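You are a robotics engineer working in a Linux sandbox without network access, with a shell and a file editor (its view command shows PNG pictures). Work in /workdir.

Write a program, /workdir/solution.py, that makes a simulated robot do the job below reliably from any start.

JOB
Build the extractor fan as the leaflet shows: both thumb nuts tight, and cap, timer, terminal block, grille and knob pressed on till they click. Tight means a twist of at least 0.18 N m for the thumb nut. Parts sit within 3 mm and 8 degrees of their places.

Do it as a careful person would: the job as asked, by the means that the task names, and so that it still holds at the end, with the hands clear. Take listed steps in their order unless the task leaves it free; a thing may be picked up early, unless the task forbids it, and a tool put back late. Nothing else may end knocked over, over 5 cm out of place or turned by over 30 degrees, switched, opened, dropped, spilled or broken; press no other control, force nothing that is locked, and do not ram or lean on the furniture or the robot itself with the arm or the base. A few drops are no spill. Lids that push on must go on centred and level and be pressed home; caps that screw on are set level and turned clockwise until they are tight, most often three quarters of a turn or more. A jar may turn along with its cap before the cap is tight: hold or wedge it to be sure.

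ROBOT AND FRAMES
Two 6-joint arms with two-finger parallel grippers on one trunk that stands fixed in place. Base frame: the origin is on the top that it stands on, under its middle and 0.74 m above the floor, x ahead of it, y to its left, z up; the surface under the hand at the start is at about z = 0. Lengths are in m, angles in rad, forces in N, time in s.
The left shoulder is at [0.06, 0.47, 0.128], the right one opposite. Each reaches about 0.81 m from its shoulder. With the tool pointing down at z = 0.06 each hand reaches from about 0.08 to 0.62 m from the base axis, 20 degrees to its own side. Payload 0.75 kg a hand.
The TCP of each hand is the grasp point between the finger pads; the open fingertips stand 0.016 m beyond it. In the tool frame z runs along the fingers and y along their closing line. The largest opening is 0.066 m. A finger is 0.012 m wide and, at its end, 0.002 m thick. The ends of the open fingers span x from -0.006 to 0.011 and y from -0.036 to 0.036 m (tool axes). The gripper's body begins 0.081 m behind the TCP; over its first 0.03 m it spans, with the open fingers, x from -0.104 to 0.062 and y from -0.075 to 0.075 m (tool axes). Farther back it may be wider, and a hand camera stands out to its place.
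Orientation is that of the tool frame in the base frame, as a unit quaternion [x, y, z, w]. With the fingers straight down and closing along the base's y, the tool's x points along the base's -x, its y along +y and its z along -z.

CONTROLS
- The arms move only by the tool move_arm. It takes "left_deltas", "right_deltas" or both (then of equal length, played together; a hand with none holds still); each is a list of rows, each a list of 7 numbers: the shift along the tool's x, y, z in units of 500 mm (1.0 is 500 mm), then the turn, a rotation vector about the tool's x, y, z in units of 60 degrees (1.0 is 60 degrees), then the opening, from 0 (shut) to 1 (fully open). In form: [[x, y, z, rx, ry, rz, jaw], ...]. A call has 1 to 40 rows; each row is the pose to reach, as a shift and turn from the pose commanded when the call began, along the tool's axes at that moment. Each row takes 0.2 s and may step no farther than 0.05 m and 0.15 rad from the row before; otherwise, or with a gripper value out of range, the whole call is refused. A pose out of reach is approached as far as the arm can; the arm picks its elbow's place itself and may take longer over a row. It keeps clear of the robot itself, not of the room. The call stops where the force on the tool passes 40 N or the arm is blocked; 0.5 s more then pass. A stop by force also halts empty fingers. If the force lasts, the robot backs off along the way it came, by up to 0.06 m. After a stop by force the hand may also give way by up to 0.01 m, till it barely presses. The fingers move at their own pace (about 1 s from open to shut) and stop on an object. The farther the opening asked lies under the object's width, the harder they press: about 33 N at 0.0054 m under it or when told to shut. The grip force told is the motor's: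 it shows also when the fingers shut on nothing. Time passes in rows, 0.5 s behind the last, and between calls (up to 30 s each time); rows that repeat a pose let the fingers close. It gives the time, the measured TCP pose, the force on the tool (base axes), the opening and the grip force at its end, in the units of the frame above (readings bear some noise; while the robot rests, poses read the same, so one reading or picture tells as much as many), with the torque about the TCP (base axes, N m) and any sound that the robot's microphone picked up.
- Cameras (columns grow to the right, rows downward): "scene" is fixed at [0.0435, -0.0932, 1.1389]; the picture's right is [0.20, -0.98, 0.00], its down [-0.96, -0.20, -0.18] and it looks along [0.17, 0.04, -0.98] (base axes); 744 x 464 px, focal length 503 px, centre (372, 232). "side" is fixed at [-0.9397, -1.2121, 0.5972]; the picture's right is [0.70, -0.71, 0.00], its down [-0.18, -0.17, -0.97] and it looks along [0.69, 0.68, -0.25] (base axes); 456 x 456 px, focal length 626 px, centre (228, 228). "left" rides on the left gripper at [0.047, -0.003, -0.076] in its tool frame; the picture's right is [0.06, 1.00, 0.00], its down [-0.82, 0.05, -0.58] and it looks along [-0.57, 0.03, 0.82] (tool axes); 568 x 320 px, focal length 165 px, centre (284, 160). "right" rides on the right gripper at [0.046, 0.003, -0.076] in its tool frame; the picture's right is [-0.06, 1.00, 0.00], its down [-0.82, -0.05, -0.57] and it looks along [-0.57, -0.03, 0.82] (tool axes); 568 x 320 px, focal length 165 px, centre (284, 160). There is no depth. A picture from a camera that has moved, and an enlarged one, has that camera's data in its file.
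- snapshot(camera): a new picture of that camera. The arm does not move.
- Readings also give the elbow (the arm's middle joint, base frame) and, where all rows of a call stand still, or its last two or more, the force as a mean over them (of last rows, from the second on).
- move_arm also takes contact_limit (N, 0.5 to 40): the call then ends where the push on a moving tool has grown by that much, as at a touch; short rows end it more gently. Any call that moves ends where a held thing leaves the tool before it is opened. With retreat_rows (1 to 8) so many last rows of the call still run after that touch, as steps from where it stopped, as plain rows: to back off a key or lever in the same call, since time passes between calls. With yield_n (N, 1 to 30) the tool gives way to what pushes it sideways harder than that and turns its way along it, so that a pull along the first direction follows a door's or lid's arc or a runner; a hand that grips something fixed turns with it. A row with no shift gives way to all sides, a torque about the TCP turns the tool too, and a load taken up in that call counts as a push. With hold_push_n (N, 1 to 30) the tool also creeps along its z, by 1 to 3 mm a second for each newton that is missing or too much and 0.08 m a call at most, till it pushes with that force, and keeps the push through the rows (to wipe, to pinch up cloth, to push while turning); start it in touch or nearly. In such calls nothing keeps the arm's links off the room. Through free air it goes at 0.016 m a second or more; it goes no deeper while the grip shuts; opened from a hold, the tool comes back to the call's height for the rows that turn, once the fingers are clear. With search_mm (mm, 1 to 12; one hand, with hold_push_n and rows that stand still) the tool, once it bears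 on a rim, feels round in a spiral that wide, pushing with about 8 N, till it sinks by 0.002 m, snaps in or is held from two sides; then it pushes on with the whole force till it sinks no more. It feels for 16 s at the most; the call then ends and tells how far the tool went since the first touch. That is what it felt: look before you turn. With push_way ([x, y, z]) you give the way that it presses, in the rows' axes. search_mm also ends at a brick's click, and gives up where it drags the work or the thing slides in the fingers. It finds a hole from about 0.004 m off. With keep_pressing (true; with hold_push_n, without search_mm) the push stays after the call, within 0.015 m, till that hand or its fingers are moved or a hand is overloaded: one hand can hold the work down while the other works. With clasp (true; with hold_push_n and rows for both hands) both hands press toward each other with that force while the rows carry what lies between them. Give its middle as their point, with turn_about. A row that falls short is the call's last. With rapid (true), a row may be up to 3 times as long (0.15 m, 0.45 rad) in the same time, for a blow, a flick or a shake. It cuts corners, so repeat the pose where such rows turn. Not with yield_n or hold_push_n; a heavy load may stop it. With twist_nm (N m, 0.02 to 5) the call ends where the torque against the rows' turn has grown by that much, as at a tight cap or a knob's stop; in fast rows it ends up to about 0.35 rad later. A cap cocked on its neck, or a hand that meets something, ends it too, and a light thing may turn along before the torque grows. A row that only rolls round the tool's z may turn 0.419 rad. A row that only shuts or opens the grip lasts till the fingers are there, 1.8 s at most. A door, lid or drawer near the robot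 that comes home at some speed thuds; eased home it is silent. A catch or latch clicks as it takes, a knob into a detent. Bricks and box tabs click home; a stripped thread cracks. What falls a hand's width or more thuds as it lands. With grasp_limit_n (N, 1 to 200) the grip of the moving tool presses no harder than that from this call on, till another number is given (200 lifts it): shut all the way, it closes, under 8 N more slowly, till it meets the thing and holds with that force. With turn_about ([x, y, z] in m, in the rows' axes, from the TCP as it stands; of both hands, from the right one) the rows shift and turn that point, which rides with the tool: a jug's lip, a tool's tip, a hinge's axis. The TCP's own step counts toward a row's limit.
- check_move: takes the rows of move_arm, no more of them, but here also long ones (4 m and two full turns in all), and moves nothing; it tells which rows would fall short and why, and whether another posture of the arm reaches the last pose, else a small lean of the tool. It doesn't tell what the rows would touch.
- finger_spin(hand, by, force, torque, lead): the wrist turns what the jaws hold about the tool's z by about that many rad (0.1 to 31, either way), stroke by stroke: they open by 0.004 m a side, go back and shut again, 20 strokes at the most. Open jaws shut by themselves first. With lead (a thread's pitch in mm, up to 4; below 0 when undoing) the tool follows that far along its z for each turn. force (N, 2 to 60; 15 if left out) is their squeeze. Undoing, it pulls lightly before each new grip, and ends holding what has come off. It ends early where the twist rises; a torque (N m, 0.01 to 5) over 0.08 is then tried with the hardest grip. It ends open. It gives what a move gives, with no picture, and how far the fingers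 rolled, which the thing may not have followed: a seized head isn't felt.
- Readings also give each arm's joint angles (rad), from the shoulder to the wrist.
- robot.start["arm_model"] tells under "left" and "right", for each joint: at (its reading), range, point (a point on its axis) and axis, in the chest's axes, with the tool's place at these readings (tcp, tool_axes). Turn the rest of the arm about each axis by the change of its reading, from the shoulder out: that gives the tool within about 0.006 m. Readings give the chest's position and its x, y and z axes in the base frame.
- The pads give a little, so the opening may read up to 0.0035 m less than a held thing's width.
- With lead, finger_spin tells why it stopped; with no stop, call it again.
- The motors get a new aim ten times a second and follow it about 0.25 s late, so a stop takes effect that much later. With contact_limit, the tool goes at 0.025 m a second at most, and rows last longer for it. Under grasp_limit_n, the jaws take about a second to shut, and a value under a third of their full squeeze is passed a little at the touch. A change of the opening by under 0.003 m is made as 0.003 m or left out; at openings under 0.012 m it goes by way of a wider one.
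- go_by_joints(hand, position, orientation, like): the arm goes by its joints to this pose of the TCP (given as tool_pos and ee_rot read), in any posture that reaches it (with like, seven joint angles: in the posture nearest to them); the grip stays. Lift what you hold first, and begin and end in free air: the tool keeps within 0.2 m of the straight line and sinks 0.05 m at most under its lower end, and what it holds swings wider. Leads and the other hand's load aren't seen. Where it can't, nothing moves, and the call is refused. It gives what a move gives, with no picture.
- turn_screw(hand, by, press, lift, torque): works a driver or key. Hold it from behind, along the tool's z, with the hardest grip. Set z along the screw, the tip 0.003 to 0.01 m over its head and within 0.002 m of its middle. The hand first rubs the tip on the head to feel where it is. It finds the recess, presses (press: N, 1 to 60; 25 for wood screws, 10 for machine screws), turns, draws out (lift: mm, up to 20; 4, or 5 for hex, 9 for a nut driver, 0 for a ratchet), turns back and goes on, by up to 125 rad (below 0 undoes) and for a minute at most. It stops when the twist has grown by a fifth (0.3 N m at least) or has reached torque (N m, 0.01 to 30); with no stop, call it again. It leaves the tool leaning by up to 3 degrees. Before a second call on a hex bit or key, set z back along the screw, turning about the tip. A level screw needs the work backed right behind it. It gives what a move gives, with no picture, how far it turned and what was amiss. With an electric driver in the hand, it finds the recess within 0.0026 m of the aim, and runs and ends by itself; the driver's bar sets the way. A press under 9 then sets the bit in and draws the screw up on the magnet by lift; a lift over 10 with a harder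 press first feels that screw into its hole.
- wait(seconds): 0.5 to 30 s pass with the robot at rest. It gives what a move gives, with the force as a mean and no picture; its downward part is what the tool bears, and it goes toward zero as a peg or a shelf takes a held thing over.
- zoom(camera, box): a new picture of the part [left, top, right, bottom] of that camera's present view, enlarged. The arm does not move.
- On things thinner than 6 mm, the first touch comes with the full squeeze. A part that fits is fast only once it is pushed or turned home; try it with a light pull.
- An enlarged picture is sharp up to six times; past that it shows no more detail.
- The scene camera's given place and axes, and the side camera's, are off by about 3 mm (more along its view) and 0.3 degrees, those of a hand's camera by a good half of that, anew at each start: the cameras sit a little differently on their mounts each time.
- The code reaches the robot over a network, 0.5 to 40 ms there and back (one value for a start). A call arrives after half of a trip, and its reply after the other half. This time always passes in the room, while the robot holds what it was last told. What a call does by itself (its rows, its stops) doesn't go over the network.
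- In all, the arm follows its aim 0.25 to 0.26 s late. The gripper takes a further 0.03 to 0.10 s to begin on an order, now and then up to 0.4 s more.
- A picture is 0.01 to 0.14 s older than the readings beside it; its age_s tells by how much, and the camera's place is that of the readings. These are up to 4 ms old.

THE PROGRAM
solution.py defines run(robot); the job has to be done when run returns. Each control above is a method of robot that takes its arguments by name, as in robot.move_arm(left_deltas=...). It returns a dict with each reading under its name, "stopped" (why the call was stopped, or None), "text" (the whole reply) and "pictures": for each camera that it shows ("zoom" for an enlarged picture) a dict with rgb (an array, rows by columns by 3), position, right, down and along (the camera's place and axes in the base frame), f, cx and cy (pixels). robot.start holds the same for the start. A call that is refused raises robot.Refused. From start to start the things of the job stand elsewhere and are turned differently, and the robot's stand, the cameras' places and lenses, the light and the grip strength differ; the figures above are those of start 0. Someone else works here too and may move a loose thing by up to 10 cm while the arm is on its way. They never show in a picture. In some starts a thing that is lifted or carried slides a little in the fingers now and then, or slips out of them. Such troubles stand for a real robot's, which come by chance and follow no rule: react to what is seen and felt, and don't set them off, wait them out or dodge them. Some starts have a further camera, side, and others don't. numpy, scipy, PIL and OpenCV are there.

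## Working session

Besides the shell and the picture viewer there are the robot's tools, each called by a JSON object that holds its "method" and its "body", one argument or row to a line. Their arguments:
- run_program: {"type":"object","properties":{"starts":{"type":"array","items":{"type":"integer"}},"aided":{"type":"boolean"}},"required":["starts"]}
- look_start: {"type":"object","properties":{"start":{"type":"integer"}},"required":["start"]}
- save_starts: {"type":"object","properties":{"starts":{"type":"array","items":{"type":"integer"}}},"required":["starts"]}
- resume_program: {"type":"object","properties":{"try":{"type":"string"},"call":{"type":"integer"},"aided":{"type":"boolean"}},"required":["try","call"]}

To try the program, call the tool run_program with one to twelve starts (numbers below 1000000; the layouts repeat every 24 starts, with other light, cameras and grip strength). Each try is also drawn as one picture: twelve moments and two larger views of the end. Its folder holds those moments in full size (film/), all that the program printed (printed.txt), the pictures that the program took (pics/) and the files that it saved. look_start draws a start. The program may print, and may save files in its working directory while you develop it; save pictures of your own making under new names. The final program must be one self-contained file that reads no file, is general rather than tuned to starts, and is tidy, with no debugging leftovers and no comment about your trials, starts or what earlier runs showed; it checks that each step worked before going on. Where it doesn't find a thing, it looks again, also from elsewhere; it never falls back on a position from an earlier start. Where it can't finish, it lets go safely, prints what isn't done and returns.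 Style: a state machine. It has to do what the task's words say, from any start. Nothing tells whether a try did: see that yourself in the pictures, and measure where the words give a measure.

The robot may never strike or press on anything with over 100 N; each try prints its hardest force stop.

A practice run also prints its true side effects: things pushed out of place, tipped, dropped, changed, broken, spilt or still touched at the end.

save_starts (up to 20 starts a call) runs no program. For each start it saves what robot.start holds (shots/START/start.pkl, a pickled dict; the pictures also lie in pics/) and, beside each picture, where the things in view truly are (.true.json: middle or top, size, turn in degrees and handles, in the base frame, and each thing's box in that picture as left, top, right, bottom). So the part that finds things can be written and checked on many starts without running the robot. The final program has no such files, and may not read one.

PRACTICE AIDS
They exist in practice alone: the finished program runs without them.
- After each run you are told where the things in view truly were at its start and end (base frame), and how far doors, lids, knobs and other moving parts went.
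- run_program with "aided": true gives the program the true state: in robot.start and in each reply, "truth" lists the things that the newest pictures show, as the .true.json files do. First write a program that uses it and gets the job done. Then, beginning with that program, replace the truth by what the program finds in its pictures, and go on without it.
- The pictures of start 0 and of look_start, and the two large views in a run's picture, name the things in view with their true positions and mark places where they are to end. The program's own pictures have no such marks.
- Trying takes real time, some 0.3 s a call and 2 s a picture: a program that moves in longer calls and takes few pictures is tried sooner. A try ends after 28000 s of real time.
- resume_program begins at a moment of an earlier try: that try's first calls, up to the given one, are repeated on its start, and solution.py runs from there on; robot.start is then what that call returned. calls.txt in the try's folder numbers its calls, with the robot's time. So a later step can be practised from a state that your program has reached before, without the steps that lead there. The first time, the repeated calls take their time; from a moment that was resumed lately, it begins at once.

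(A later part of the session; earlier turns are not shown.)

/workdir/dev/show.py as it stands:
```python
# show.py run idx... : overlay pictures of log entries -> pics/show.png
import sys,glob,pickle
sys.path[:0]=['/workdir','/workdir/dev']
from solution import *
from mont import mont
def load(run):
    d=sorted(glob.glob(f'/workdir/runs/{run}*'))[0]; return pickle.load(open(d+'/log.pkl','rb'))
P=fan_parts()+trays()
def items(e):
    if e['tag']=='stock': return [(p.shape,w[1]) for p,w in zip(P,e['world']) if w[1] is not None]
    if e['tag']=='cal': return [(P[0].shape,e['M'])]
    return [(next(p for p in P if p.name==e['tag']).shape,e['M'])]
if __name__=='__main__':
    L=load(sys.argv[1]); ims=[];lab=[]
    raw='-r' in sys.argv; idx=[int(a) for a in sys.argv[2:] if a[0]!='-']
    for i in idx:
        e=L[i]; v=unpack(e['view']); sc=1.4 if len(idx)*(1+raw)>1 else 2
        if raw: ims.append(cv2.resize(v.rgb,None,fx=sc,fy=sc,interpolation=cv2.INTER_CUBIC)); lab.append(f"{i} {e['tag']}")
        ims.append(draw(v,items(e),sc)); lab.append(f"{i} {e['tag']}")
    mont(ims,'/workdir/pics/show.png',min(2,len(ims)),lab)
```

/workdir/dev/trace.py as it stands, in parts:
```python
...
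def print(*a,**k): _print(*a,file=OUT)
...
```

```bash
cd /workdir; cat src/d_arm.py
```

```text
# ---------------------------------------------------------------- the arms

JOINT_LOW = np.array([-3.0, -1.78, .45, -3.0, .15, -2.98])
JOINT_HIGH = np.array([3.0, 1.19, 3.04, 3.0, 2.15, 2.98])
JOINT_STIFFNESS = np.array([43, 265, 227, 78, 37, 10.4])        # N m / rad
JOINT_DRAG = np.array([2, 14, 8.5, 3, 4, 4.5]) * 1e-3           # lag behind the aim from friction
UPPER_ARM, FOREARM, HAND = np.array([.05955, 0, .3]), .3, .2
FULL_OPENING = .066
HARD_PUSH = 31                                                  # N: one step short of the robot's force stop
# How far joint zeros, the arm's foot and the camera's mount may be from what the robot tells.
FLAW_SPREAD = np.r_[[.012] * 3, [.06] * 3, [.005] * 3, [.007] * 3, [.0017] * 3, [.003] * 3]
PADS = np.array([3.5, 0, 10]) * MM                              # where the fingers pinch, in the tool's frame
TIP = np.array([4, 0, 16]) * MM
# A finger's cross-sections: z, from x, to x, and from y, to y beyond half the opening (mm).
FINGER = np.array([(16, -1.5, 9.5, -.3, 2), (0, -6.5, 12, .5, 6.5), (-20, -15, 16.5, 2.5, 16.5),
                   (-37, -22, 20.5, 4, 23), (-52, -28.5, 30, 5.5, 26), (-74, -24, 24, 6, 28)])
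# The rail, the cameras, their bracket and the wrist, with a margin: ranges of x, y and z (mm).
HAND_BLOCKS = (((-32, 32), (-80, 80), (-110, -70)), ((32, 66), (-36, 36), (-95, -69)),
               ((-60, -32), (-36, 36), (-110, -78)), ((-119, -60), (-36, 36), (-140, -91)),
               ((-36, 36), (-40, 40), (-230, -124)))


def within_range(joints, margin):
    return bool(((joints > JOINT_LOW + margin) & (joints < JOINT_HIGH - margin)).all())


def hand_at(point, yaw=0., lean=0.):
    """The tool's pose that puts the pads at this point."""
    return tool_pose(point, yaw, lean) @ frame(None, -PADS)


def finger_points(sections, opening, across=2):
    return np.array([(x, y + opening / 2 / MM, z) for z, x0, x1, y0, y1 in sections
                     for x in np.linspace(x0, x1, across) for y in (y0, y1)]) * MM


@functools.cache
def hand_points(opening):
    """Points all over the hand's surface."""
    finger = finger_points(np.vstack([np.linspace(a, b, 4) for a, b in zip(FINGER, FINGER[1:])]), opening, 4)
    blocks = [np.array(list(itertools.product(*(np.linspace(a, b, (b - a) // 14 + 2) for a, b in block)))) * MM
              for block in HAND_BLOCKS]
    return np.vstack([finger, finger * [1, -1, 1], *blocks])


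class Trouble(Exception):
    """A step did not go as it should."""


class Arm:
    """One arm and its camera. All poses are true ones: the readings corrected for the arm's flaws."""

    def __init__(self, robot, side):
        self.robot, self.side = robot, side
        self.sign = -1 if side == 'left' else 1
        self.shoulder = np.array([.06, -self.sign * .47, .128])
        self.flaws = np.zeros(18)
        self.sounds = ''
        self.shunned, self.barred = [], []      # postures in which something went wrong, or that the robot refused
        self.take(robot.start)
        self.jaw, self.bound_for = self.opening, self.joints
        self.aim = self.joints - self.sag(self.joints)
        self.heading, self.astray = np.zeros(6), False
        self.wide = View(robot.start['pictures'][side])
        self.mount = inv(self.told) @ self.wide.told

    # -- kinematics

    def chain(self, joints):
        """The ideal arm's tool pose, joint axes and points on them."""
        waist = turn_z(self.sign * joints[0])
        upper = waist @ turn_y(joints[1])
        fore = upper @ turn_y(joints[2])
        rolled = fore @ turn_z(self.sign * joints[3])
        hand = rolled @ turn_y(joints[4]) @ turn_z(self.sign * joints[5])
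        elbow = self.shoulder + upper @ UPPER_ARM
        wrist = elbow + FOREARM * fore[:, 2]
        axes = [self.sign * UP, waist[:, 1], waist[:, 1], self.sign * fore[:, 2], rolled[:, 1],
                self.sign * hand[:, 2]]
        points = [self.shoulder, self.shoulder, elbow, wrist, wrist, wrist]
        return frame(hand, wrist + HAND * hand[:, 2]), np.array(axes), np.array(points)

    def ideal_joints(self, pose):
        x, y, z = pose[:3, 3] - HAND * pose[:3, 2] - self.shoulder
        upper, crook = norm(UPPER_ARM), np.arctan2(UPPER_ARM[0], UPPER_ARM[2])
        span = np.clip(norm([x, y, z]), .02, upper + FOREARM - 1e-6)
        heading = np.arctan2(y, x)
        lift = np.arctan2(np.hypot(x, y), z) - crook - np.arccos(
            (upper ** 2 + span ** 2 - FOREARM ** 2) / (2 * upper * span))
        bend = np.pi + crook - np.arccos((upper ** 2 + FOREARM ** 2 - span ** 2) / (2 * upper * FOREARM))
        hand = (turn_z(heading) @ turn_y(lift + bend)).T @ pose[:3, :3]
        return np.array([self.sign * heading, lift, bend, self.sign * np.arctan2(hand[1, 2], hand[0, 2]),
                         np.arccos(np.clip(hand[2, 2], -1, 1)),
                         self.sign * np.arctan2(hand[2, 1], -hand[2, 0])])

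    def foot(self, flaws):
        return moved(frame(None, self.shoulder), flaws[6:12]) @ frame(None, -self.shoulder)

    def pose_at(self, joints, flaws=None):
        flaws = self.flaws if flaws is None else flaws
        return self.foot(flaws) @ self.chain(joints + flaws[:6])[0]

    def camera_at(self, joints, flaws=None):
        flaws = self.flaws if flaws is None else flaws
        return self.pose_at(joints, flaws) @ moved(self.mount, flaws[12:])

    def joints_for(self, pose):
        return self.ideal_joints(inv(self.foot(self.flaws)) @ pose) - self.flaws[:6]

    def reaches(self, pose, margin=0.):
        return within_range(self.joints_for(pose), margin)

    def strain(self, pose, margin=.15):
        """How awkward a pose is for the arm, or how like one that has gone wrong; infinite if out of reach."""
        joints = self.joints_for(pose)
        if not within_range(joints, margin) or any(norm(joints - other) < .25 for other in self.barred):
            return np.inf
        bent = .3 * joints[5] ** 2 + .5 * joints[3] ** 2 + 6 * max(joints[2] - 2.15, 0) ** 2 + 1.5 * (1 + pose[2, 2])
        return bent + sum(3 * np.exp(-np.square((joints - other) / .4).sum()) for other in self.shunned)

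    def jacobian(self, joints):
        pose, axes, points = self.chain(joints + self.flaws[:6])
        return np.vstack([np.cross(axes, pose[:3, 3] - points).T, axes.T])

    def sag(self, joints):
        """How far the arm's own weight pulls the joints past their aim."""
        reach = norm((self.chain(joints)[2][3] - self.shoulder)[:2])
        return np.array([0, .038 * reach, .004, 0, 0, 0])

    @property
    def pose(self):
        return self.pose_at(self.joints)

    def hulls(self):
        """Sets of points whose convex hulls hold the foot, the links and the hand."""
        foot, corners = self.shoulder * [1, 1, 0], np.array(list(itertools.product((-.035, .035), repeat=3)))
        ends = [foot, *self.chain(self.joints)[2][1:4]]
        return [foot + [turn_z(k * np.pi / 6) @ [.105, 0, .02] for k in range(12)],
                *(np.vstack([a + corners, b + corners]) for a, b in zip(ends, ends[1:])),
                apply(self.pose, hand_points(FULL_OPENING))]

    def clears_mast(self, pose):
        elbow, wrist = self.chain(self.joints_for(pose))[2][2:4]
        return norm(np.linspace(elbow, wrist, 12)[:, :2], axis=1).min() > .055

    def drawn_in(self, pose, margin):
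        """The pose, shifted toward the shoulder by as little as brings it within reach, or None."""
        way = (self.shoulder - pose[:3, 3]) * [1, 1, 0]
        poses = (frame(None, way / norm(way) * pull) @ pose for pull in np.arange(0, .061, .01))
        return next((pose for pose in poses if self.reaches(pose, margin)), None)

    # -- moving

    def take(self, reply):
        self.reply = reply
        self.told = frame(Rotation.from_quat(reply[self.side + '_ee_rot']).as_matrix(),
                          reply[self.side + '_tool_pos'])
        self.joints = self.ideal_joints(self.told)
        self.opening = reply[self.side + '_opening']
        self.sounds += ' '.join(line for line in reply['text'].splitlines() if line.startswith('heard'))

    def send(self, aims, **options):
        """Run the joints through these aims, in rows that the robot accepts."""
        rows, last = [], self.aim
        for aim in aims:
            change = between(self.chain(last)[0], self.chain(aim)[0])
            count = int(max(norm(change[:3]) / .04, norm(change[3:]) / .13)) + 1
            rows += list(np.linspace(last, aim, count + 1)[1:])
            last = aim
        for first in range(0, len(rows), 22):
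            origin, deltas = inv(self.chain(self.aim)[0]), []
            for self.aim in rows[first:first + 22]:
                change = between(np.eye(4), origin @ self.chain(self.aim)[0])
                deltas.append([*(change / np.repeat([.5, np.pi / 3], 3)).tolist(),
                               float(np.clip(self.jaw / FULL_OPENING, 0, 1))])
            self.take(self.robot.move_arm(**{self.side + '_deltas': deltas}, **options))
            if 'out of reach' in self.reply['text']:
                self.barred.append(self.bound_for)
            if self.reply['stopped'] or 'out of reach' in self.reply['text']:
                self.lose_aim()
                raise Trouble(self.reply['stopped'] or 'a pose is out of reach')

    def leg(self, start, pose, pace):
        """Joint readings on the straight way to a pose; a load stays level if the joints allow it."""
        origin, goal = self.pose_at(start), self.joints_for(pose)
        shift, spin = pose[:3, 3] - origin[:3, 3], frame(pose[:3, :3] @ origin[:3, :3].T)
        tip = between(upright((0, 0, 0), yaw_of(spin)), spin)[3:]
        shares = np.linspace(0, 1, int(max(norm(shift), np.abs(goal - start).max() / 4) / pace) + 3)[1:]
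        shares -= np.sin(2 * np.pi * shares) / 12
        blends = start + shares[:, None] * (goal - start)
        level = ([turn(t * tip) @ turn_z(t * (yaw_of(spin) + 2 * np.pi * k)) @ origin[:3, :3] for t in shares]
                 for k in (0, 1, -1))
        for turns in (*level, [self.pose_at(blend)[:3, :3] for blend in blends]):
            poses = [frame(axes, origin[:3, 3] + t * shift) for axes, t in zip(turns, shares)]
            way = np.array([self.joints_for(pose) for pose in poses])
            good = (np.abs(way - blends).max(1) < 1) & [self.reaches(pose) for pose in poses]
            if good.all():
                break
        return list(np.where(good[:, None], way, blends))

    def travel(self, *poses, pace=.03):
        """Go through free air along straight lines, easing in and out."""
        way = [self.joints]
        for pose in poses:
            self.bound_for = self.joints_for(pose)
            if not self.reaches(pose):
                raise Trouble('a pose is out of reach')
            way += self.leg(way[-1], pose, pace)
        aims, lead = [], self.aim - self.joints + self.sag(self.joints)
        for before, joints in zip(way, way[1:]):
            lead = np.clip(lead + 8 * (joints - before), -JOINT_DRAG, JOINT_DRAG)
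            aims.append(joints - self.sag(joints) + lead)
        self.send(aims + aims[-1:])
        self.heading = lead / JOINT_DRAG

    def creep(self, pose, pace=.002):
        """Go a short way from where the tool is, allowing for the friction in the joints."""
        change = self.joints_for(pose) - self.joints
        heading = np.where(np.abs(change) > 8e-4, np.sign(change), self.heading)
        start = self.aim + .7 * (heading - self.heading) * JOINT_DRAG
        count = int(norm(pose[:3, 3] - self.pose[:3, 3]) / pace) + 1
        self.heading = heading
        self.send([start + change * t for t in (*np.linspace(0, 1, count + 1)[1:], 1)])

    def settle(self, pose, tolerance=.5 * MM):
        """Come down to a pose from above, and correct until the tool is right over it; tells whether it is."""
        for attempt in range(2):
            if attempt or self.pose[2, 3] > pose[2, 3] + .012:
                self.travel(raised(pose, .008), pace=.012)
            self.creep(raised(pose, .004))
            for slack in np.array([0, .2, .5, .9]) * MM:
                self.creep(frame(pose[:3, :3], [*pose[:2, 3], min(pose[2, 3], self.pose[2, 3] + .001)]))
                if norm((self.pose - pose)[:2, 3]) < tolerance + slack:
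                    return True
        return False

    def push(self, depth, force, pace=.002):
        """Go straight down by depth, then bear down with this force."""
        start, lead = self.pose, self.aim - self.joints
        down = self.joints_for(raised(start, -MM)) - self.joints
        heading = np.where(np.abs(down) > 4e-4, np.sign(down), self.heading)
        lead = lead + .7 * (heading - self.heading) * JOINT_DRAG
        self.heading = heading
        aims = [self.joints_for(raised(start, -d)) + lead for d in np.linspace(0, depth, int(depth / pace) + 2)[1:]]
        give = -self.jacobian(self.joints)[2] / JOINT_STIFFNESS
        aims += [aims[-1] + give * f for f in np.linspace(0, force, int(force / 3) + 2)[1:]]
        self.send(aims + aims[-1:])

    def rise_to(self, height):
        """Come back up, if the tool has sunk below this height."""
        for _ in range(3):
            if self.pose[2, 3] < height - .0015:
                self.creep(raised(self.pose, height - self.pose[2, 3]))

    def lower_to_touch(self, depth):
        """Go down in short steps, by depth at the most, until the tool lags as something bears it."""
        start = self.pose[2, 3]
        for asked in np.arange(.003, depth + .003, .003):
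            self.push(.003, 0)
            if asked - (start - self.pose[2, 3]) > .0045:
                break

    def twist(self, angle):
        """Roll the hand clockwise about its own axis; returns the torque it then bears, friction included."""
        roll = self.sign * angle * np.eye(6)[5]
        self.heading[5] = self.sign
        self.send([self.aim + roll] * 2)
        lag = self.sign * (self.aim - self.joints)[5]
        return (self.reply[self.side + '_torque'][2] + lag * JOINT_STIFFNESS[5]) / 2

    def push_to_click(self, most):
        """Bear down harder and harder, by this much at the most; tells whether a click was heard."""
        for _ in range(most // 4):
            if 'snap' not in self.sounds and self.reply[self.side + '_contact_force'][2] < HARD_PUSH:
                self.push(0, 4)
        return 'snap' in self.sounds

    def relax(self):
        """Stop bearing on whatever the tool touches."""
        self.heading = np.zeros(6)
        self.send([self.joints - self.sag(self.joints)] * 2)

    def grip(self, opening, squeeze=200):
        self.jaw = opening
        self.send([self.aim] * 2, grasp_limit_n=squeeze)

    def lose_aim(self):
        """The robot has changed the arm's aim by itself: guess it until it can be set anew."""
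        self.aim, self.heading, self.astray = self.joints - self.sag(self.joints), np.zeros(6), True

    def regain_aim(self):
        """In free air, set the aim to a known pose."""
        pose = self.chain(self.aim)[0]
        self.take(self.robot.go_by_joints(hand=self.side, position=pose[:3, 3].tolist(),
                                          orientation=Rotation.from_matrix(pose[:3, :3]).as_quat().tolist(),
                                          like=list(self.reply[self.side + '_joint angles'])))
        self.astray = False

    # -- looking

    def look(self, points=None):
        """A picture from the hand's camera, enlarged so that it just holds these points."""
        self.wide.pose = self.camera_at(self.joints)
        view = photograph(self.robot, self.side, self.wide, points)
        view.joints = self.ideal_joints(view.told @ inv(self.mount))
        view.pose, view.tool = self.camera_at(view.joints), self.pose_at(view.joints)
        for sign in (1, -1):
            for k in range(len(FINGER) - 1):
                hull = finger_points(FINGER[k:k + 2] + [0, -1.5, 1.5, -.7, 1.5], self.opening)
                view.cover(apply(view.tool, hull * [1, sign, 1]), 2)
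        return view

    def calibrate(self, sightings, landmark, doubt):
        """Find the arm's flaws, and the landmark's pose, from sightings of it.

        A sighting: joint readings, the landmark's pose before the camera, and a weight matrix."""
        spread = np.r_[FLAW_SPREAD, doubt]

        def misfit(scaled):
            flaws, pose = (scaled * spread)[:18], moved(landmark, (scaled * spread)[18:])
            return np.concatenate([scaled] + [weight @ between(pose, self.camera_at(joints, flaws) @ seen)
                                              for joints, seen, weight in sightings])

        scaled = np.r_[self.flaws / FLAW_SPREAD, np.zeros(6)]
        for _ in range(3):
            now = misfit(scaled)
            slope = np.array([misfit(scaled + 1e-3 * unit) - now for unit in np.eye(24)]).T / 1e-3
            scaled -= np.linalg.lstsq(slope, now, rcond=None)[0]
        self.flaws = (scaled * spread)[:18]
        return moved(landmark, (scaled * spread)[18:]), norm(misfit(scaled)[24:].reshape(-1, 6), axis=1)


def photograph(robot, camera, wide, points=None):
    """A new picture, enlarged around these points; wide is the camera's whole view."""
    if points is not None:
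        pixels = np.clip(wide.project(points), 0, wide.size)
        low, high = pixels.min(0), pixels.max(0)
        size = wide.size * np.clip(((high - low) / wide.size).max(), 1 / 6, 1)
        if size[0] < .95 * wide.size[0]:
            corner = np.clip((low + high - size) / 2, 0, wide.size - size)
            box = [int(x) for x in (*corner, *(corner + size))]
            return View(robot.zoom(camera=camera, box=box)['pictures']['zoom'])
    return View(robot.snapshot(camera=camera)['pictures'][camera])
```

```bash
cd /workdir; wc -l runs/044_start105/trace.txt; grep -n "^\[" runs/044_start105/trace.txt | awk '{print $0}' | cut -c1-80 | sed -n 1,200p | tr '\n' ';' | cut -c1-7000; ls runs/044_start105
```

```text
664 runs/044_start105/trace.txt
1:[0] survey back plate t=0;3:[2] learn_left back plate t=3;6:[21] survey back plate t=60;8:[22] place_plate back plate t=60;19:[46] survey motor t=109;21:[49] learn_right motor t=115;24:[67] survey motor t=152;26:[69] inspect motor t=157;28:[71] plan motor t=161;29:[71] pick motor t=161;35:[83] mount motor t=174;43:[97] check motor t=191;47:[99] survey impeller t=191;49:[101] inspect impeller t=196;51:[103] plan impeller t=198;52:[103] pick impeller t=198;58:[113] mount impeller t=210;66:[128] check impeller t=230;70:[130] survey cap t=230;72:[132] inspect cap t=235;74:[134] plan cap t=238;75:[134] pick cap t=238;81:[144] mount cap t=250;91:[159] check cap t=268;95:[161] survey terminal block t=268;97:[163] inspect terminal block t=273;99:[165] find_top terminal block t=277;101:[167] plan terminal block t=280;102:[167] pick terminal block t=280;108:[178] relay terminal block t=296;113:[190] inspect terminal block t=316;116:[195] find_top terminal block t=330;118:[196] plan terminal block t=330;119:[196] pick terminal block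 t=330;125:[207] mount terminal block t=348;141:[232] check terminal block t=377;145:[234] survey capacitor t=377;147:[237] inspect capacitor t=383;150:[239] recover capacitor t=387;151:[239] survey capacitor t=387;153:[241] inspect capacitor t=391;155:[243] plan capacitor t=396;156:[243] pick capacitor t=396;159:[244] recover capacitor t=401;160:[244] survey capacitor t=401;163:[248] inspect capacitor t=407;165:[251] plan capacitor t=414;166:[251] pick capacitor t=414;172:[261] mount capacitor t=428;180:[276] check capacitor t=446;184:[278] survey timer t=446;186:[281] inspect timer t=453;188:[283] find_top timer t=456;190:[285] plan timer t=459;191:[285] pick timer t=459;197:[296] relay timer t=479;202:[308] inspect timer t=498;205:[313] find_top timer t=512;207:[314] plan timer t=512;208:[314] pick timer t=512;214:[325] mount timer t=526;224:[340] check timer t=546;228:[342] survey hood t=546;230:[345] inspect hood t=552;232:[347] plan hood t=555;233:[347] pick hood t=555;239:[358] mount hood t=569;247:[374] check hood t=593;250:[375] survey thumb nut t=593;252:[379] inspect thumb nut t=605;254:[381] plan thumb nut t=610;255:[381] pick thumb nut t=610;261:[391] relay thumb nut t=627;266:[402] inspect thumb nut t=641;268:[407] plan thumb nut t=654;269:[407] pick thumb nut t=654;275:[417] mount thumb nut t=667;287:[440] check thumb nut t=692;290:[442] steady thumb nut t=692;293:[450] tighten thumb nut t=712;330:[600] survey thumb nut t=997;332:[604] inspect thumb nut t=1007;334:[606] plan thumb nut t=1012;335:[606] pick thumb nut t=1012;341:[618] relay thumb nut t=1032;346:[630] inspect thumb nut t=1049;348:[635] plan thumb nut t=1062;349:[635] pick thumb nut t=1062;355:[646] mount thumb nut t=1075;363:[660] check thumb nut t=1091;366:[662] steady thumb nut t=1091;369:[670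] tighten thumb nut t=1113;406:[822] survey filter pad t=1402;408:[827] inspect filter pad t=1415;410:[829] plan filter pad t=1419;411:[829] pick filter pad t=1419;417:[839] relay filter pad t=1433;422:[850] inspect filter pad t=1448;424:[855] plan filter pad t=1461;425:[855] pick filter pad t=1461;431:[865] mount filter pad t=1473;438:[879] check filter pad t=1494;441:[880] recover filter pad t=1494;442:[880] survey filter pad t=1494;444:[882] inspect filter pad t=1498;448:[886] recover filter pad t=1509;449:[886] survey filter pad t=1509;451:[888] sweep filter pad t=1513;460:[903] recover filter pad t=1548;461:[903] survey filter pad t=1548;463:[905] sweep filter pad t=1554;472:[921] recover filter pad t=1594;473:[921] survey filter pad t=1594;475:[924] sweep filter pad t=1601;484:[939] recover filter pad t=1636;485:[939] survey filter pad t=1636;487:[941] sweep filter pad t=1641;496:[957] recover filter pad t=1680;497:[957] survey filter pad t=1680;499:[960] sweep filter pad t=1688;508:[975] recover filter pad t=1726;509:[975] survey filter pad t=1726;511:[977] sweep filter pad t=1731;520:[993] recover filter pad t=1769;521:[993] survey filter pad t=1769;523:[996] sweep filter pad t=1777;531:[1011] inspect filter pad t=1814;535:[1016] recover filter pad t=1830;536:[1016] survey filter pad t=1830;538:[1019] sweep filter pad t=1837;547:[1034] recover filter pad t=1874;548:[1034] survey filter pad t=1874;550:[1036] sweep filter pad t=1880;555:[1045] inspect filter pad t=1904;558:[1047] recover filter pad t=1908;559:[1047] survey filter pad t=1908;561:[1049] sweep filter pad t=1912;563:[1051] inspect filter pad t=1918;567:[1056] recover filter pad t=1930;568:[1056] survey filter pad t=1930;570:[1058] sweep filter pad t=1936;572:[1060] inspect filter pad t=1940;574:[1063]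 plan filter pad t=1947;575:[1063] pick filter pad t=1947;581:[1073] mount filter pad t=1963;588:[1087] check filter pad t=1976;591:[1089] plan filter pad t=1976;592:[1089] pick filter pad t=1976;598:[1099] mount filter pad t=1988;613:[1131] check filter pad t=2019;616:[1133] plan filter pad t=2019;617:[1133] pick filter pad t=2019;623:[1143] mount filter pad t=2032;630:[1157] check filter pad t=2047;633:[1159] plan filter pad t=2047;634:[1159] pick filter pad t=2047;640:[1169] mount filter pad t=2060;647:[1189] check filter pad t=2081;650:[1191] plan filter pad t=2081;651:[1191] pick filter pad t=2081;658:[1200] recover filter pad t=2095;659:[1203] survey filter pad t=2100;662:[1207] give_up filter pad t=2106;663:[1207] finish filter pad t=2106;
calls.txt
film
film.png
log.pkl
moves.pkl
pics
printed.txt
solution.py
states.pkl
trace.txt
```

```bash
cd /workdir; sed -n 145,166p runs/044_start105/trace.txt | cut -c1-260; echo ...; sed -n 400,470p runs/044_start105/trace.txt | cut -c1-260; cat dev/show2.py
```

```text
[234] survey capacitor t=377
    stock 73 []
[237] inspect capacitor t=383
    rec 74 capacitor 1 [('0.04', 'c0.18', [-0.0, 0.0, 1.0])] [-6.2  5.  -0.4]
capacitor: it is not where it was seen
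[239] recover capacitor t=387
[239] survey capacitor t=387
    stock 75 []
[241] inspect capacitor t=391
    rec 76 capacitor 1 [('0.84', 'c0.99', [-0.0, -0.0, 1.0]), ('0.27', 'c1.00', [0.0, 1.0, -0.0])] [-0.6  0.1 -1.6]
[243] plan capacitor t=396
[243] pick capacitor t=396
    ! 244 ["left hand out of reach, approached as far as the arm can: row 11 (row 11: the arm would meet the robot's body; short by 0.013 m and 0.0 rad)"]
capacitor: a pose is out of reach
[244] recover capacitor t=401
[244] survey capacitor t=401
    regain [-1.2  4.   8.9  1.5 -2.3  2.5]
    stock 77 []
[248] inspect capacitor t=407
    rec 78 capacitor 1 [('0.86', 'c0.99', [0.0, 0.0, 1.0]), ('0.33', 'c0.96', [-0.0, 1.0, 0.0])] [0.3 0.5 1.5]
[251] plan capacitor t=414
[251] pick capacitor t=414
...
    settle 1.1 0.8 1.3 0.3 [-0.1  0.3 -0.2 -0.   0.1  0.1]
    grip 0.0256 32.2
 0.31 0.29 0.31 0.29 0.38 0.33[820] check thumb nut t=1402
    see 180 hood 0.80 [ 0.1  0.1 -0.5  0.1 -0.  -0.2]
    see 181 thumb nut 0.73 [ 0.1  0.   0.5  0.1 -0.  -0. ]
thumb nut: in place
[822] survey filter pad t=1402
    stock 182 [('thumb nut', None), ('thumb nut', None)]
[827] inspect filter pad t=1415
    rec 183 filter pad 1 [('0.64', 'c0.90', [-0.0, 0.0, 1.0])] [-0.4 -1.9 -1.2]
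[829] plan filter pad t=1419
[829] pick filter pad t=1419
    see 184 filter pad 0.62 [-0.1  0.2  1.6  0.  -0.1 -0. ]
    settle 1.1 0.2 [-0.2  0.1  0.5  0.3 -0.4  0.2]
    settle 0.9 0.5 [ 0.4  0.2 -0.2 -0.2  0.4 -0.1]
    grip 0.0521 4.6
    load 185 filter pad 0.81 (0.81) [-0.2  0.3  0.4  0.1 -0.1  4.1]
[839] relay filter pad t=1433
    load 186 filter pad 0.85 (0.86) [ 0.4 -0.   0.2  0.   0.   4. ]
    load 187 filter pad 0.80 (0.83) [-0.2 -0.2 -0.3  0.   0.   4.1]
    settle 1.3 1.2 [-0.4 -1.2 -2.  -0.3  0.3 -0.1]
    push 0.0 1.5 [-0.  -0.  -0.  -0.1 -0.1  0. ]  [0.2, -1.9, 5.4]
[850] inspect filter pad t=1448
    rec 188 filter pad 1 [('0.93', 'c0.90', [0.0, -0.0, 1.0])] [ 0.5 -0.2 -0.1]
[855] plan filter pad t=1461
[855] pick filter pad t=1461
    see 189 filter pad 0.93 [ 0.1  0.4 -0.4 -0.  -0.   0. ]
    settle 0.9 0.2 [ 0.2  0.2  2.  -0.   0.  -0.1]
    settle 0.8 0.6 [-0.1  0.6 -0.7 -0.1  0.1 -0.3]
    grip 0.0512 4.9
    load 190 filter pad 0.84 (0.86) [ 0.3  0.4  0.3 -0.   0.1 -0.3]
[865] mount filter pad t=1473
    load 191 filter pad 0.69 (0.89) [ 0.6 -0.2 -0.4 -0.   0.2 -0.9]
    see 192 hood 0.66 [-0.4 -0.2  0.7  0.   0.1  0.3]
    see 193 hood 0.70 [ 0.  -0.1 -0.  -0.   0.   0.1]
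    load 194 filter pad 0.72 (0.86) [ 0.  -0.  -0.1 -0.   0.3 -0.4]
    settle 0.9 0.8 1.1 0.9 [-0.3  0.9 -0.1  0.2  0.2 -0. ]
    push 5.9 2 [ 0.6  0.2 -6.9 -0.2 -0.3 -0.1] [0.4 1.1 4.5] [0.5, -1.7, 4.1]
[879] check filter pad t=1494
    see 195 hood 0.14 0.15 [0. 0. 0. 0. 0. 0.]
filter pad: the hood is not where it was
[880] recover filter pad t=1494
[880] survey filter pad t=1494
    stock 196 [('back plate', [377.0, 539.0]), ('motor', [389.0, 561.0]), ('impeller', [388.0, 561.0]), ('cap', [388.0, 561.0]), ('terminal block', [317.0, 497.0]), ('capacitor', [344.0, 482.0]), ('timer', [384.0, 461.0]), ('hood', [378.0, 538.0]), ('thumb nut
[882] inspect filter pad t=1498
    rec 197 filter pad 1 [('0.36', 'c0.76', [0.0, 1.0, -0.0]), ('0.27', 'c0.76', [0.0, 0.0, 1.0])] [ 2.5  6.5 26.1]
    rec 198 filter pad 2 [('0.25', 'c0.33', [-0.0, 1.0, 0.0]), ('0.19', 'c0.40', [-0.0, 0.0, 1.0])] [ 2.7  5.7 30.8]
filter pad: it is not where it was seen
[886] recover filter pad t=1509
[886] survey filter pad t=1509
    stock 199 [('back plate', [380.0, 541.0]), ('motor', [391.0, 562.0]), ('impeller', [390.0, 562.0]), ('cap', [390.0, 562.0]), ('terminal block', [319.0, 498.0]), ('capacitor', [347.0, 483.0]), ('timer', [387.0, 462.0]), ('hood', [380.0, 540.0]), ('thumb nut
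[888] sweep filter pad t=1513
    find 200 filter pad False
    find 201 filter pad False
    find 202 filter pad False
    find 203 filter pad False
    find 204 filter pad False
    find 205 filter pad False
    find 206 filter pad False
filter pad: it is not in sight
[903] recover filter pad t=1548
[903] survey filter pad t=1548
    stock 207 [('back plate', [363.0, 548.0]), ('motor', [375.0, 569.0]), ('impeller', [374.0, 569.0]), ('cap', [374.0, 570.0]), ('terminal block', [302.0, 506.0]), ('capacitor', [330.0, 491.0]), ('timer', [370.0, 469.0]), ('hood', [364.0, 547.0]), ('thumb nut
[905] sweep filter pad t=1554
    find 208 filter pad False
    find 209 filter pad False
    find 210 filter pad False
    find 211 filter pad False
    find 212 filter pad False
    find 213 filter pad False
    find 214 filter pad False
# show2.py run:idx[r] ... : overlays from several runs
import sys; sys.path[:0]=['/workdir/dev']
from show import *
import functools
ld=functools.cache(load); ims=[];lab=[]
for a in sys.argv[1:]:
    run,i=a.split(':'); raw=i.endswith('r'); e=ld(run)[int(i.rstrip('r'))]; v=unpack(e['view']); sc=795/v.rgb.shape[1]
    im=cv2.resize(v.rgb,None,fx=sc,fy=sc,interpolation=cv2.INTER_CUBIC) if raw else draw(v,items(e),sc)
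    ims.append(im); lab.append(f"{a} {e['tag']}")
h=max(i.shape[0] for i in ims); w=max(i.shape[1] for i in ims)
ims=[np.pad(i,((0,h-i.shape[0]),(0,w-i.shape[1]),(0,0))) for i in ims]
mont(ims,'/workdir/pics/show.png',min(2,len(ims)),lab)
```

View /workdir/runs/044_start105/film.png

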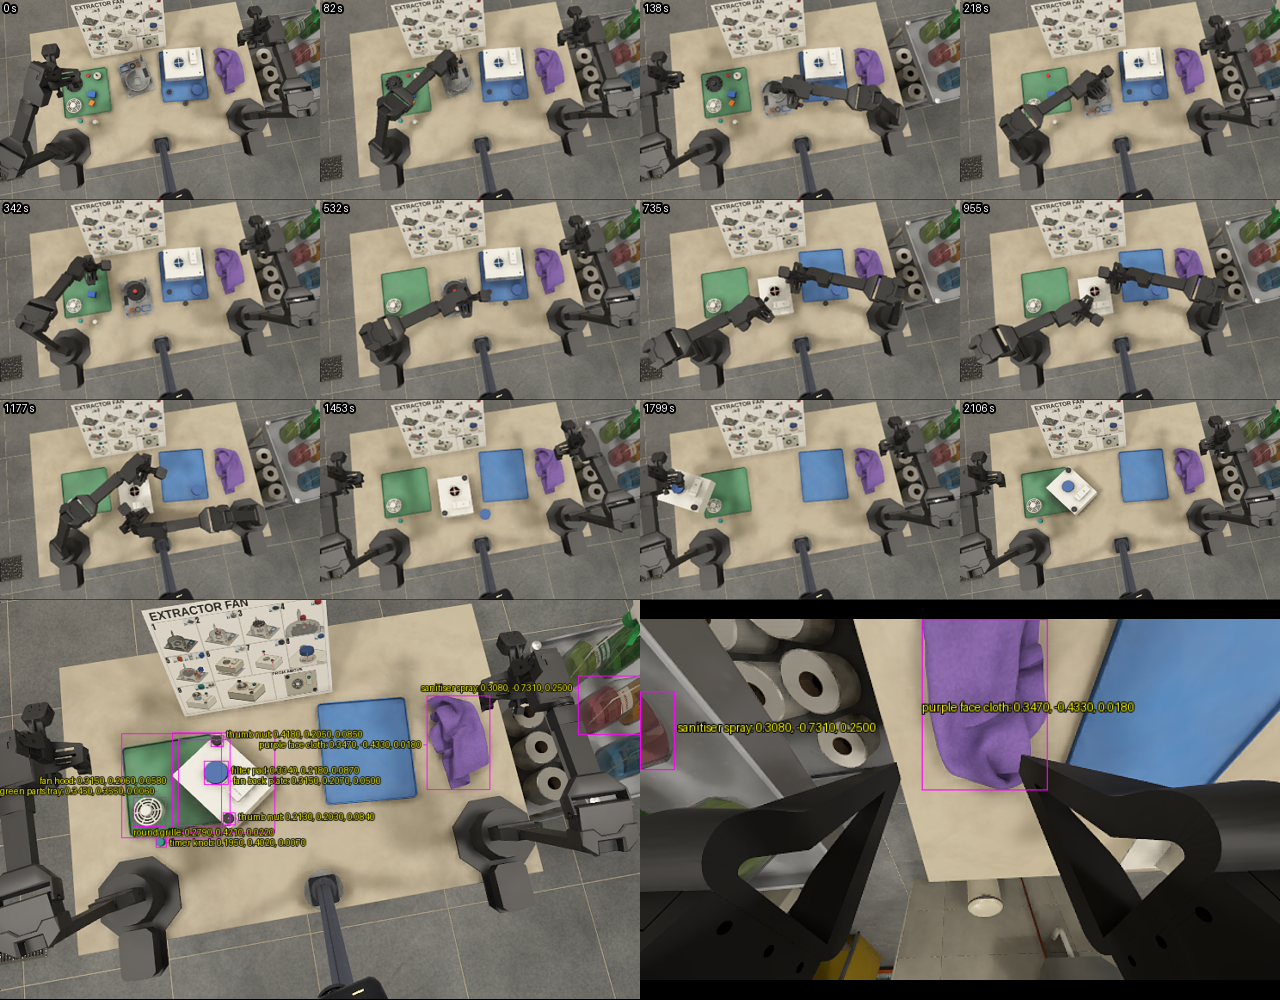

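```bash
cd /workdir; python dev/show2.py 044_start105:194 044_start105:195r 044_start105:196r 044_start105:197r; sed -n 865,884p runs/044_start105/calls.txt | cut -c1-300
```

```text
865 1473.8 s zoom
866 1477.3 s move_arm
867 1477.3 s zoom
868 1477.6 s zoom
869 1479.1 s move_arm
870 1479.1 s zoom
871 1479.1 s zoom
872 1480.9 s move_arm
873 1482.0 s move_arm
874 1482.9 s move_arm
875 1483.9 s move_arm
876 1485.4 s move_arm
877 1486.3 s move_arm
878 1492.0 s move_arm
879 1494.0 s move_arm
880 1494.0 s zoom
881 1498.5 s move_arm
882 1498.5 s zoom
883 1504.7 s move_arm
884 1504.7 s zoom
```

View /workdir/pics/show.png

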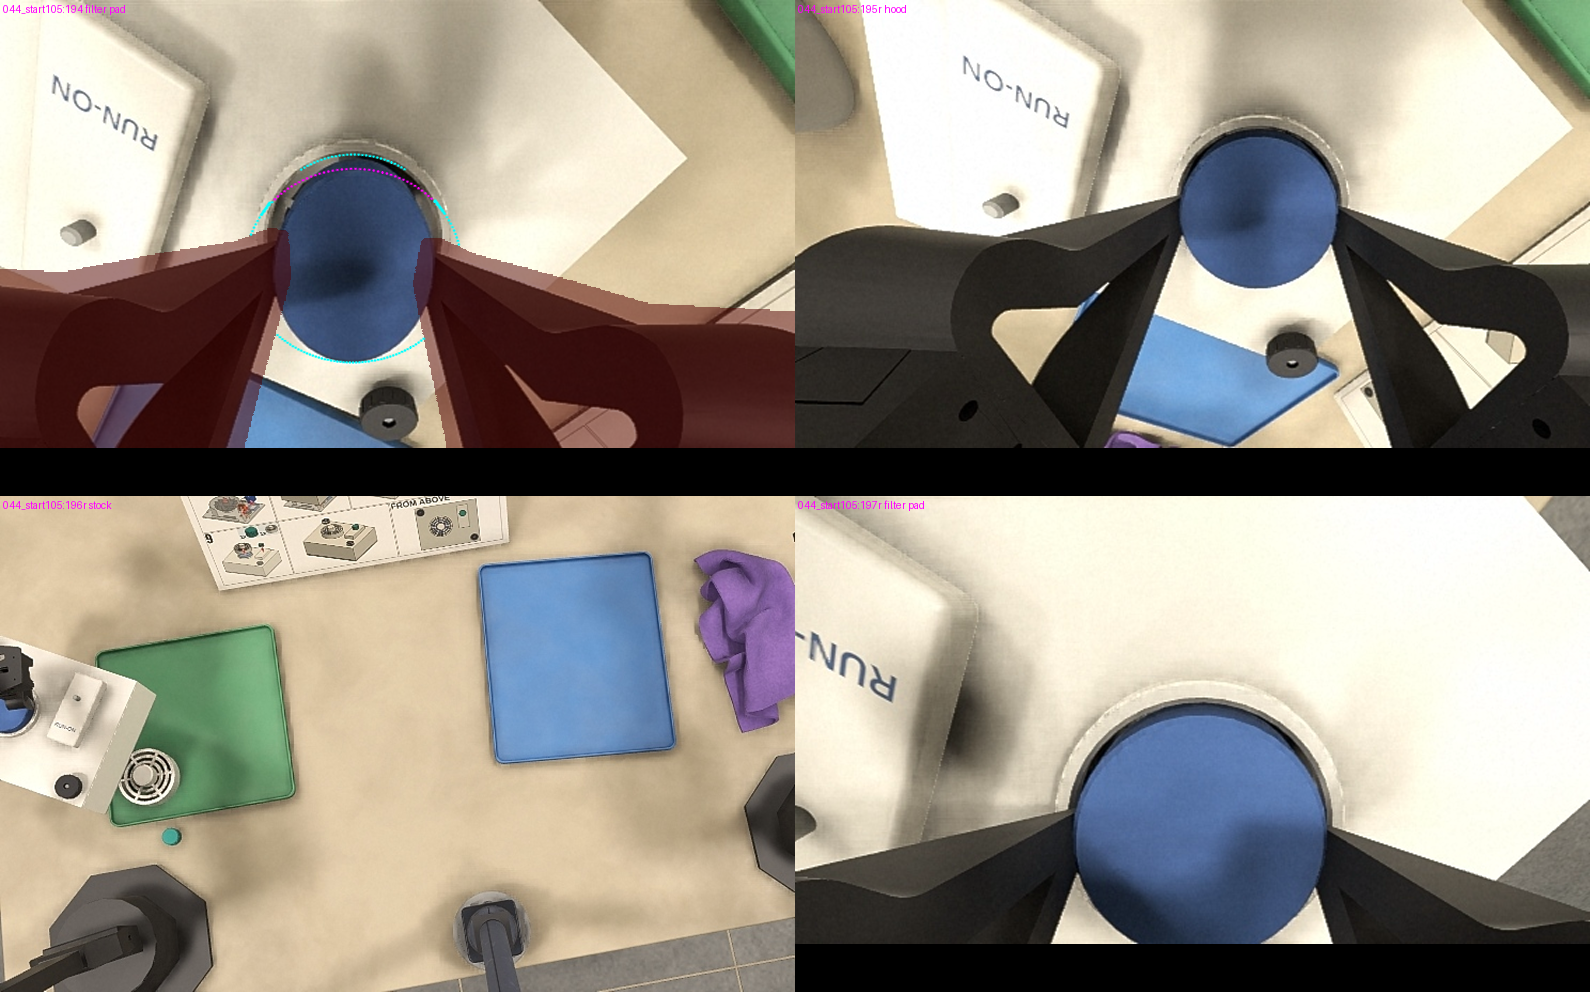

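```bash
cd /workdir; cat dev/st.py; cat mk.sh; ls dev; python - <<'E'
import pickle
m=pickle.load(open('runs/044_start105/moves.pkl','rb'))
print(type(m),len(m)); print(m[0] if isinstance(m,list) else list(m.items())[0])
E
cat src/c_shapes.py | sed -n 1,99p
```

```text
import sys; sys.path[:0]=['/workdir/dev']
from show import *
import solution, builtins; print=builtins.print
class R0:
    class Refused(Exception): pass
def job(run,call,state=None):
    d=sorted(glob.glob(f'/workdir/runs/{run}*'))[0]; S,st=pickle.load(open(d+'/states.pkl','rb'))
    c=[s for s in S if s[0]==call and state in(None,s[1])][0]
    r=R0(); r.start=st; r.n=0; r.last={}; J=Job(r); restore(J,pickle.loads(c[2])); solution.JOB=J; return J
#!/bin/bash
# mk.sh [run call]: a traced program, optionally resuming at a state of an earlier run
cd /workdir; cat src/[a-z]_*.py dev/dbg.py > dev/core.py; cat dev/core.py dev/trace.py > solution.py
if [ -n "$1" ]; then python - "$@" <<'P'
import sys,pickle,glob,zlib,base64
d=sorted(glob.glob(f'runs/{sys.argv[1]}*'))[0]; S,st=pickle.load(open(d+'/states.pkl','rb'))
c=[s for s in S if s[0]==int(sys.argv[2]) and (len(sys.argv)<4 or s[1]==sys.argv[3])][0]
open('solution.py','a').write('import zlib,base64\nRESUME=zlib.decompress(base64.b64decode(%r))\n'%base64.b64encode(zlib.compress(pickle.dumps((*c,st)))))
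print(d,c[:2])
P
fi
[ -f dev/extra.py ] && cat dev/extra.py >> solution.py
python -c "import solution"
ba.py
ba2.py
core.py
dbg.py
e1.py
e2.py
e3.py
e4.py
e5.py
e6.py
e7.py
ed.py
geo.py
lib0.py
mont.py
ortho.py
plt.py
scat.py
show.py
show2.py
st.py
t1.py
t10.py
t11.py
t12.py
t13.py
t14.py
t15.py
t16.py
t17.py
t18.py
t19.py
t2.py
t20.py
t21.py
t22.py
t23.py
t24.py
t25.py
t26.py
t27.py
t28.py
t29.py
t3.py
t30.py
t31.py
t32.py
t33.py
t34.py
t35.py
t36.py
t37.py
t38.py
t39.py
t4.py
t40.py
t41.py
t42.py
t43.py
t44.py
t45.py
t46.py
t47.py
t48.py
t49.py
t5.py
t50.py
t51.py
t52.py
t53.py
t54.py
t55.py
t56.py
t57.py
t58.py
t6.py
t7.py
t8.py
t9.py
trace.py
truth.py
vis0.py
<class 'list'> 806
{'side': 'left', 'n': 0, 'aim0': array([ 6.24190478e-01, -2.09412795e-01,  1.33305592e+00, -2.01089136e-03,
        2.01480357e+00,  6.23336815e-01]), 'q0': array([ 6.24190478e-01, -1.99100715e-01,  1.33705592e+00, -2.01089136e-03,
        2.01480357e+00,  6.23336815e-01]), 'aims': array([[ 5.85368244e-01, -2.41872507e-01,  1.38657689e+00,
        -4.81720040e-03,  1.98375170e+00,  5.81938836e-01],
       [ 5.36130427e-01, -2.63009221e-01,  1.44167122e+00,
        -5.66809469e-03,  1.94911674e+00,  5.32647166e-01],
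       [ 4.65801747e-01, -2.86928471e-01,  1.51197453e+00,
        -6.02920584e-03,  1.90172715e+00,  4.62318482e-01],
       [ 3.72156720e-01, -3.08519149e-01,  1.59328369e+00,
        -6.28519022e-03,  1.84061014e+00,  3.68779854e-01],
       [ 2.61482913e-01, -3.19976677e-01,  1.67489574e+00,
        -6.19783498e-03,  1.76873168e+00,  2.58334914e-01],
       [ 1.47186731e-01, -2.87780116e-01,  1.74529395e+00,
        -3.00385301e-03,  1.69229487e+00,  1.44326844e-01],
       [ 4.40425995e-02, -2.68778085e-01,  1.79738383e+00,
         7.04836260e-04,  1.61950074e+00,  4.14245704e-02],
       [-3.82019229e-02, -2.41775531e-01,  1.83059196e+00,
         1.42393013e-03,  1.55791187e+00, -4.06867655e-02],
       [-9.73577450e-02, -2.14845395e-01,  1.84920979e+00,
         2.07356320e-03,  1.51136271e+00, -9.98060624e-02],
       [-1.37608569e-01, -1.92461743e-01,  1.85894178e+00,
         2.58531856e-03,  1.47856121e+00, -1.40071962e-01],
       [-1.67148677e-01, -1.73736141e-01,  1.86435962e+00,
         3.00000000e-03,  1.45391192e+00, -1.69648677e-01],
       [-1.67148677e-01, -1.73736141e-01,  1.86435962e+00,
         3.00000000e-03,  1.45391192e+00, -1.69648677e-01]]), 'by': 'travel', 'up': 'fly', 'held': False, 'q1': array([-0.16266249, -0.17278405,  1.86079107,  0.00233041,  1.46410393,
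       -0.16492284]), 'F': [0.4, -0.2, 4.2], 'T': [-0.12, 0.24, 0.02]}
# ---------------------------------------------------------------- the parts (sizes in mm)

GREY, FLOOR, DARK = (165, 165, 162), (135, 135, 132), (55, 55, 55)
BLUE, ORANGE, WHITE = (45, 95, 200), (225, 115, 35), (240, 238, 228)
RED, TEAL, BRASS, FOAM, HOLE = (205, 45, 40), (50, 150, 135), (200, 150, 40), (90, 130, 205), (5, 5, 5)
AXIS = (-24, 0)
STUDS = ((82, -62), (-82, 62))
KNOB_SHAFT = (52, 36.2)


def plate_shape():
    shape = Shape(2).box(0, 0, 198.4, 158.6, 4.5, 6, FLOOR)
    shape.box(7, -58, 53.3, 21.4, 6, 6.4, (70, 70, 70), edges='top')
    shape.lathe([(24.75, 6), (24.75, 13.1), (21.4, 13.1), (21.4, 6)], GREY, *AXIS)
    shape.lathe([(14.3, 6), (14.3, 16.2), (11.4, 16.2), (11.4, 6)], DARK, 66, -2)
    scroll = [turn_z((18 * k - 10) * DEG)[:2, 0] * (52.45 + k) + AXIS for k in range(16)]
    for a, b in zip(scroll, scroll[1:]):
        shape.box(*(a + b) / 2, norm(b - a) + .4, 2.9, 6, 44.5, GREY, np.arctan2(*(b - a)[::-1]), 'ridge')
    for stud in STUDS:
        post = [(5.9, 6), (5.9, 64.1), (2.95, 64.1, ANY), (2.95, 79.2), (2, 80.2), (0, 80.2)]
        shape.lathe(post, GREY, *stud, soft=(2, 3))
    for sign in (1, -1):
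        shape.box(0, sign * 73.3, 120, 2.2, 6, 13.3, GREY).box(sign * 93.3, 0, 2.2, 90, 6, 13.3, GREY)
        for y, dx, dy, colour in ((43, 26.7, 40.7, BLUE), (-33, 24.7, 16.7, ORANGE)):
            shape.box(66 + sign * (dx + 3.1) / 2, y, 3.1, dy + 6.2, 6, 14.1, colour)
            shape.box(66, y + sign * (dy + 3.1) / 2, dx + 6.2, 3.1, 6, 14.1, colour)
    return shape


def hood_shape():
    shape = Shape(1.5).box(0, 0, 200, 160, 0, 62, WHITE)
    shape.box(52, 24, 35.5, 84, 62, 76, WHITE, edges='top foot')
    shape.lathe([(33.25, 62), (33.25, 69), (29.6, 69), (29.6, 62)], WHITE, *AXIS)
    shape.lathe([(25.3, 62.05), (0, 62.05)], DARK, *AXIS)
    for yaw in (0, np.pi / 2):
        shape.box(*AXIS, 50.6, 3.8, 59, 62.1, WHITE, yaw, 'ridge')
    for stud in STUDS:
        shape.lathe([(3.85, 62.05), (0, 62.05)], DARK, *stud)
    return shape.lathe([(2.9, 76), (2.9, 84.3), (2.2, 85), (0, 85)], GREY, *KNOB_SHAFT, soft=(1,))


def motor_shape():
    shape = Shape(.7).lathe([(21, 0), (21, 13.4, (80, 60, 20)), (21, 16)], ANY)
    shape.lathe([(21, 16), (21, 20.9, GREY), (20, 22)], ANY, outlined=False)
    top = [(20, 22), (7, 22, BRASS), (7, 24), (3, 24, ANY), (3, 50), (1.9, 51), (0, 51)]
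    return shape.lathe(top, (215, 210, 200))


def impeller_shape():
    return Shape(.7).lathe([(46, 2), (12.9, 2), (12.9, 18.5), (3.1, 18.5, HOLE), (3.1, 0)], DARK, soft=(1,))


def cap_shape():
    profile = [(10, 0), (10, 10.9, RED), (9.2, 12), (7.1, 12.9), (3.8, 13.6), (0, 13.8)]
    return Shape(.5).lathe(profile, (130, 25, 20), soft=(2, 3, 4))


def capacitor_shape():
    sleeve = (190, 190, 175)
    profile = [(11, 0), (11, 28.4, (30, 30, 30)), (11, 30, sleeve), (11, 37.4, WHITE), (0, 37.4)]
    return Shape(.5).lathe(profile, sleeve)


def terminal_shape():
    return Shape(.6).box(0, 0, 23.6, 15.6, .2, 27.8, ORANGE)


def timer_shape():
    return Shape(.7).box(0, 0, 25.6, 39.5, .2, 31.8, BLUE)


def add_nut(shape, x=0., y=0., z=0.):
    boss = [(3.27, 0), (7.3, 0), (7.3, 4.5)]
    profile = boss + [(13.5, 4.5), (13.5, 14.5), (13, 15, (75, 75, 72)), (3.27, 15, HOLE), (3.27, 4.5)]
    return shape.lathe([(radius, z + height, *colour) for radius, height, *colour in profile], (40, 40, 40), x, y)


def pad_shape():
    return Shape(1).lathe([(28.6, 0), (28.6, 18), (0, 18)], FOAM)


def knob_shape():
    return Shape(.5).lathe([(11, 0), (11, 13), (10, 14), (0, 14)], TEAL)


def grille_shape():
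    rings = [(radius, 20.75, (DARK, WHITE)[k % 2]) for k, radius in enumerate((33.65, 29.6, 25.6, 21.7, 17.6))]
    boss = [(14.5, 20.75, WHITE), (14.5, 33.2), (13, 35.5), (0, 35.5)]
    return Shape(.8).lathe([(37.9, 0), (37.9, 20.75)] + rings + boss, WHITE, soft=(7,))


def tray_shape(length, colour):
    shape = Shape(3).box(0, 0, length - 4, 246, 0, 4, colour, edges='')
    for sign in (1, -1):
        shape.box(sign * (length / 2 - 2), 0, 4, 250, 0, 12, colour, edges='ridge')
        shape.box(0, sign * 123, length, 4, 0, 12, colour, edges='ridge')
    return shape
```

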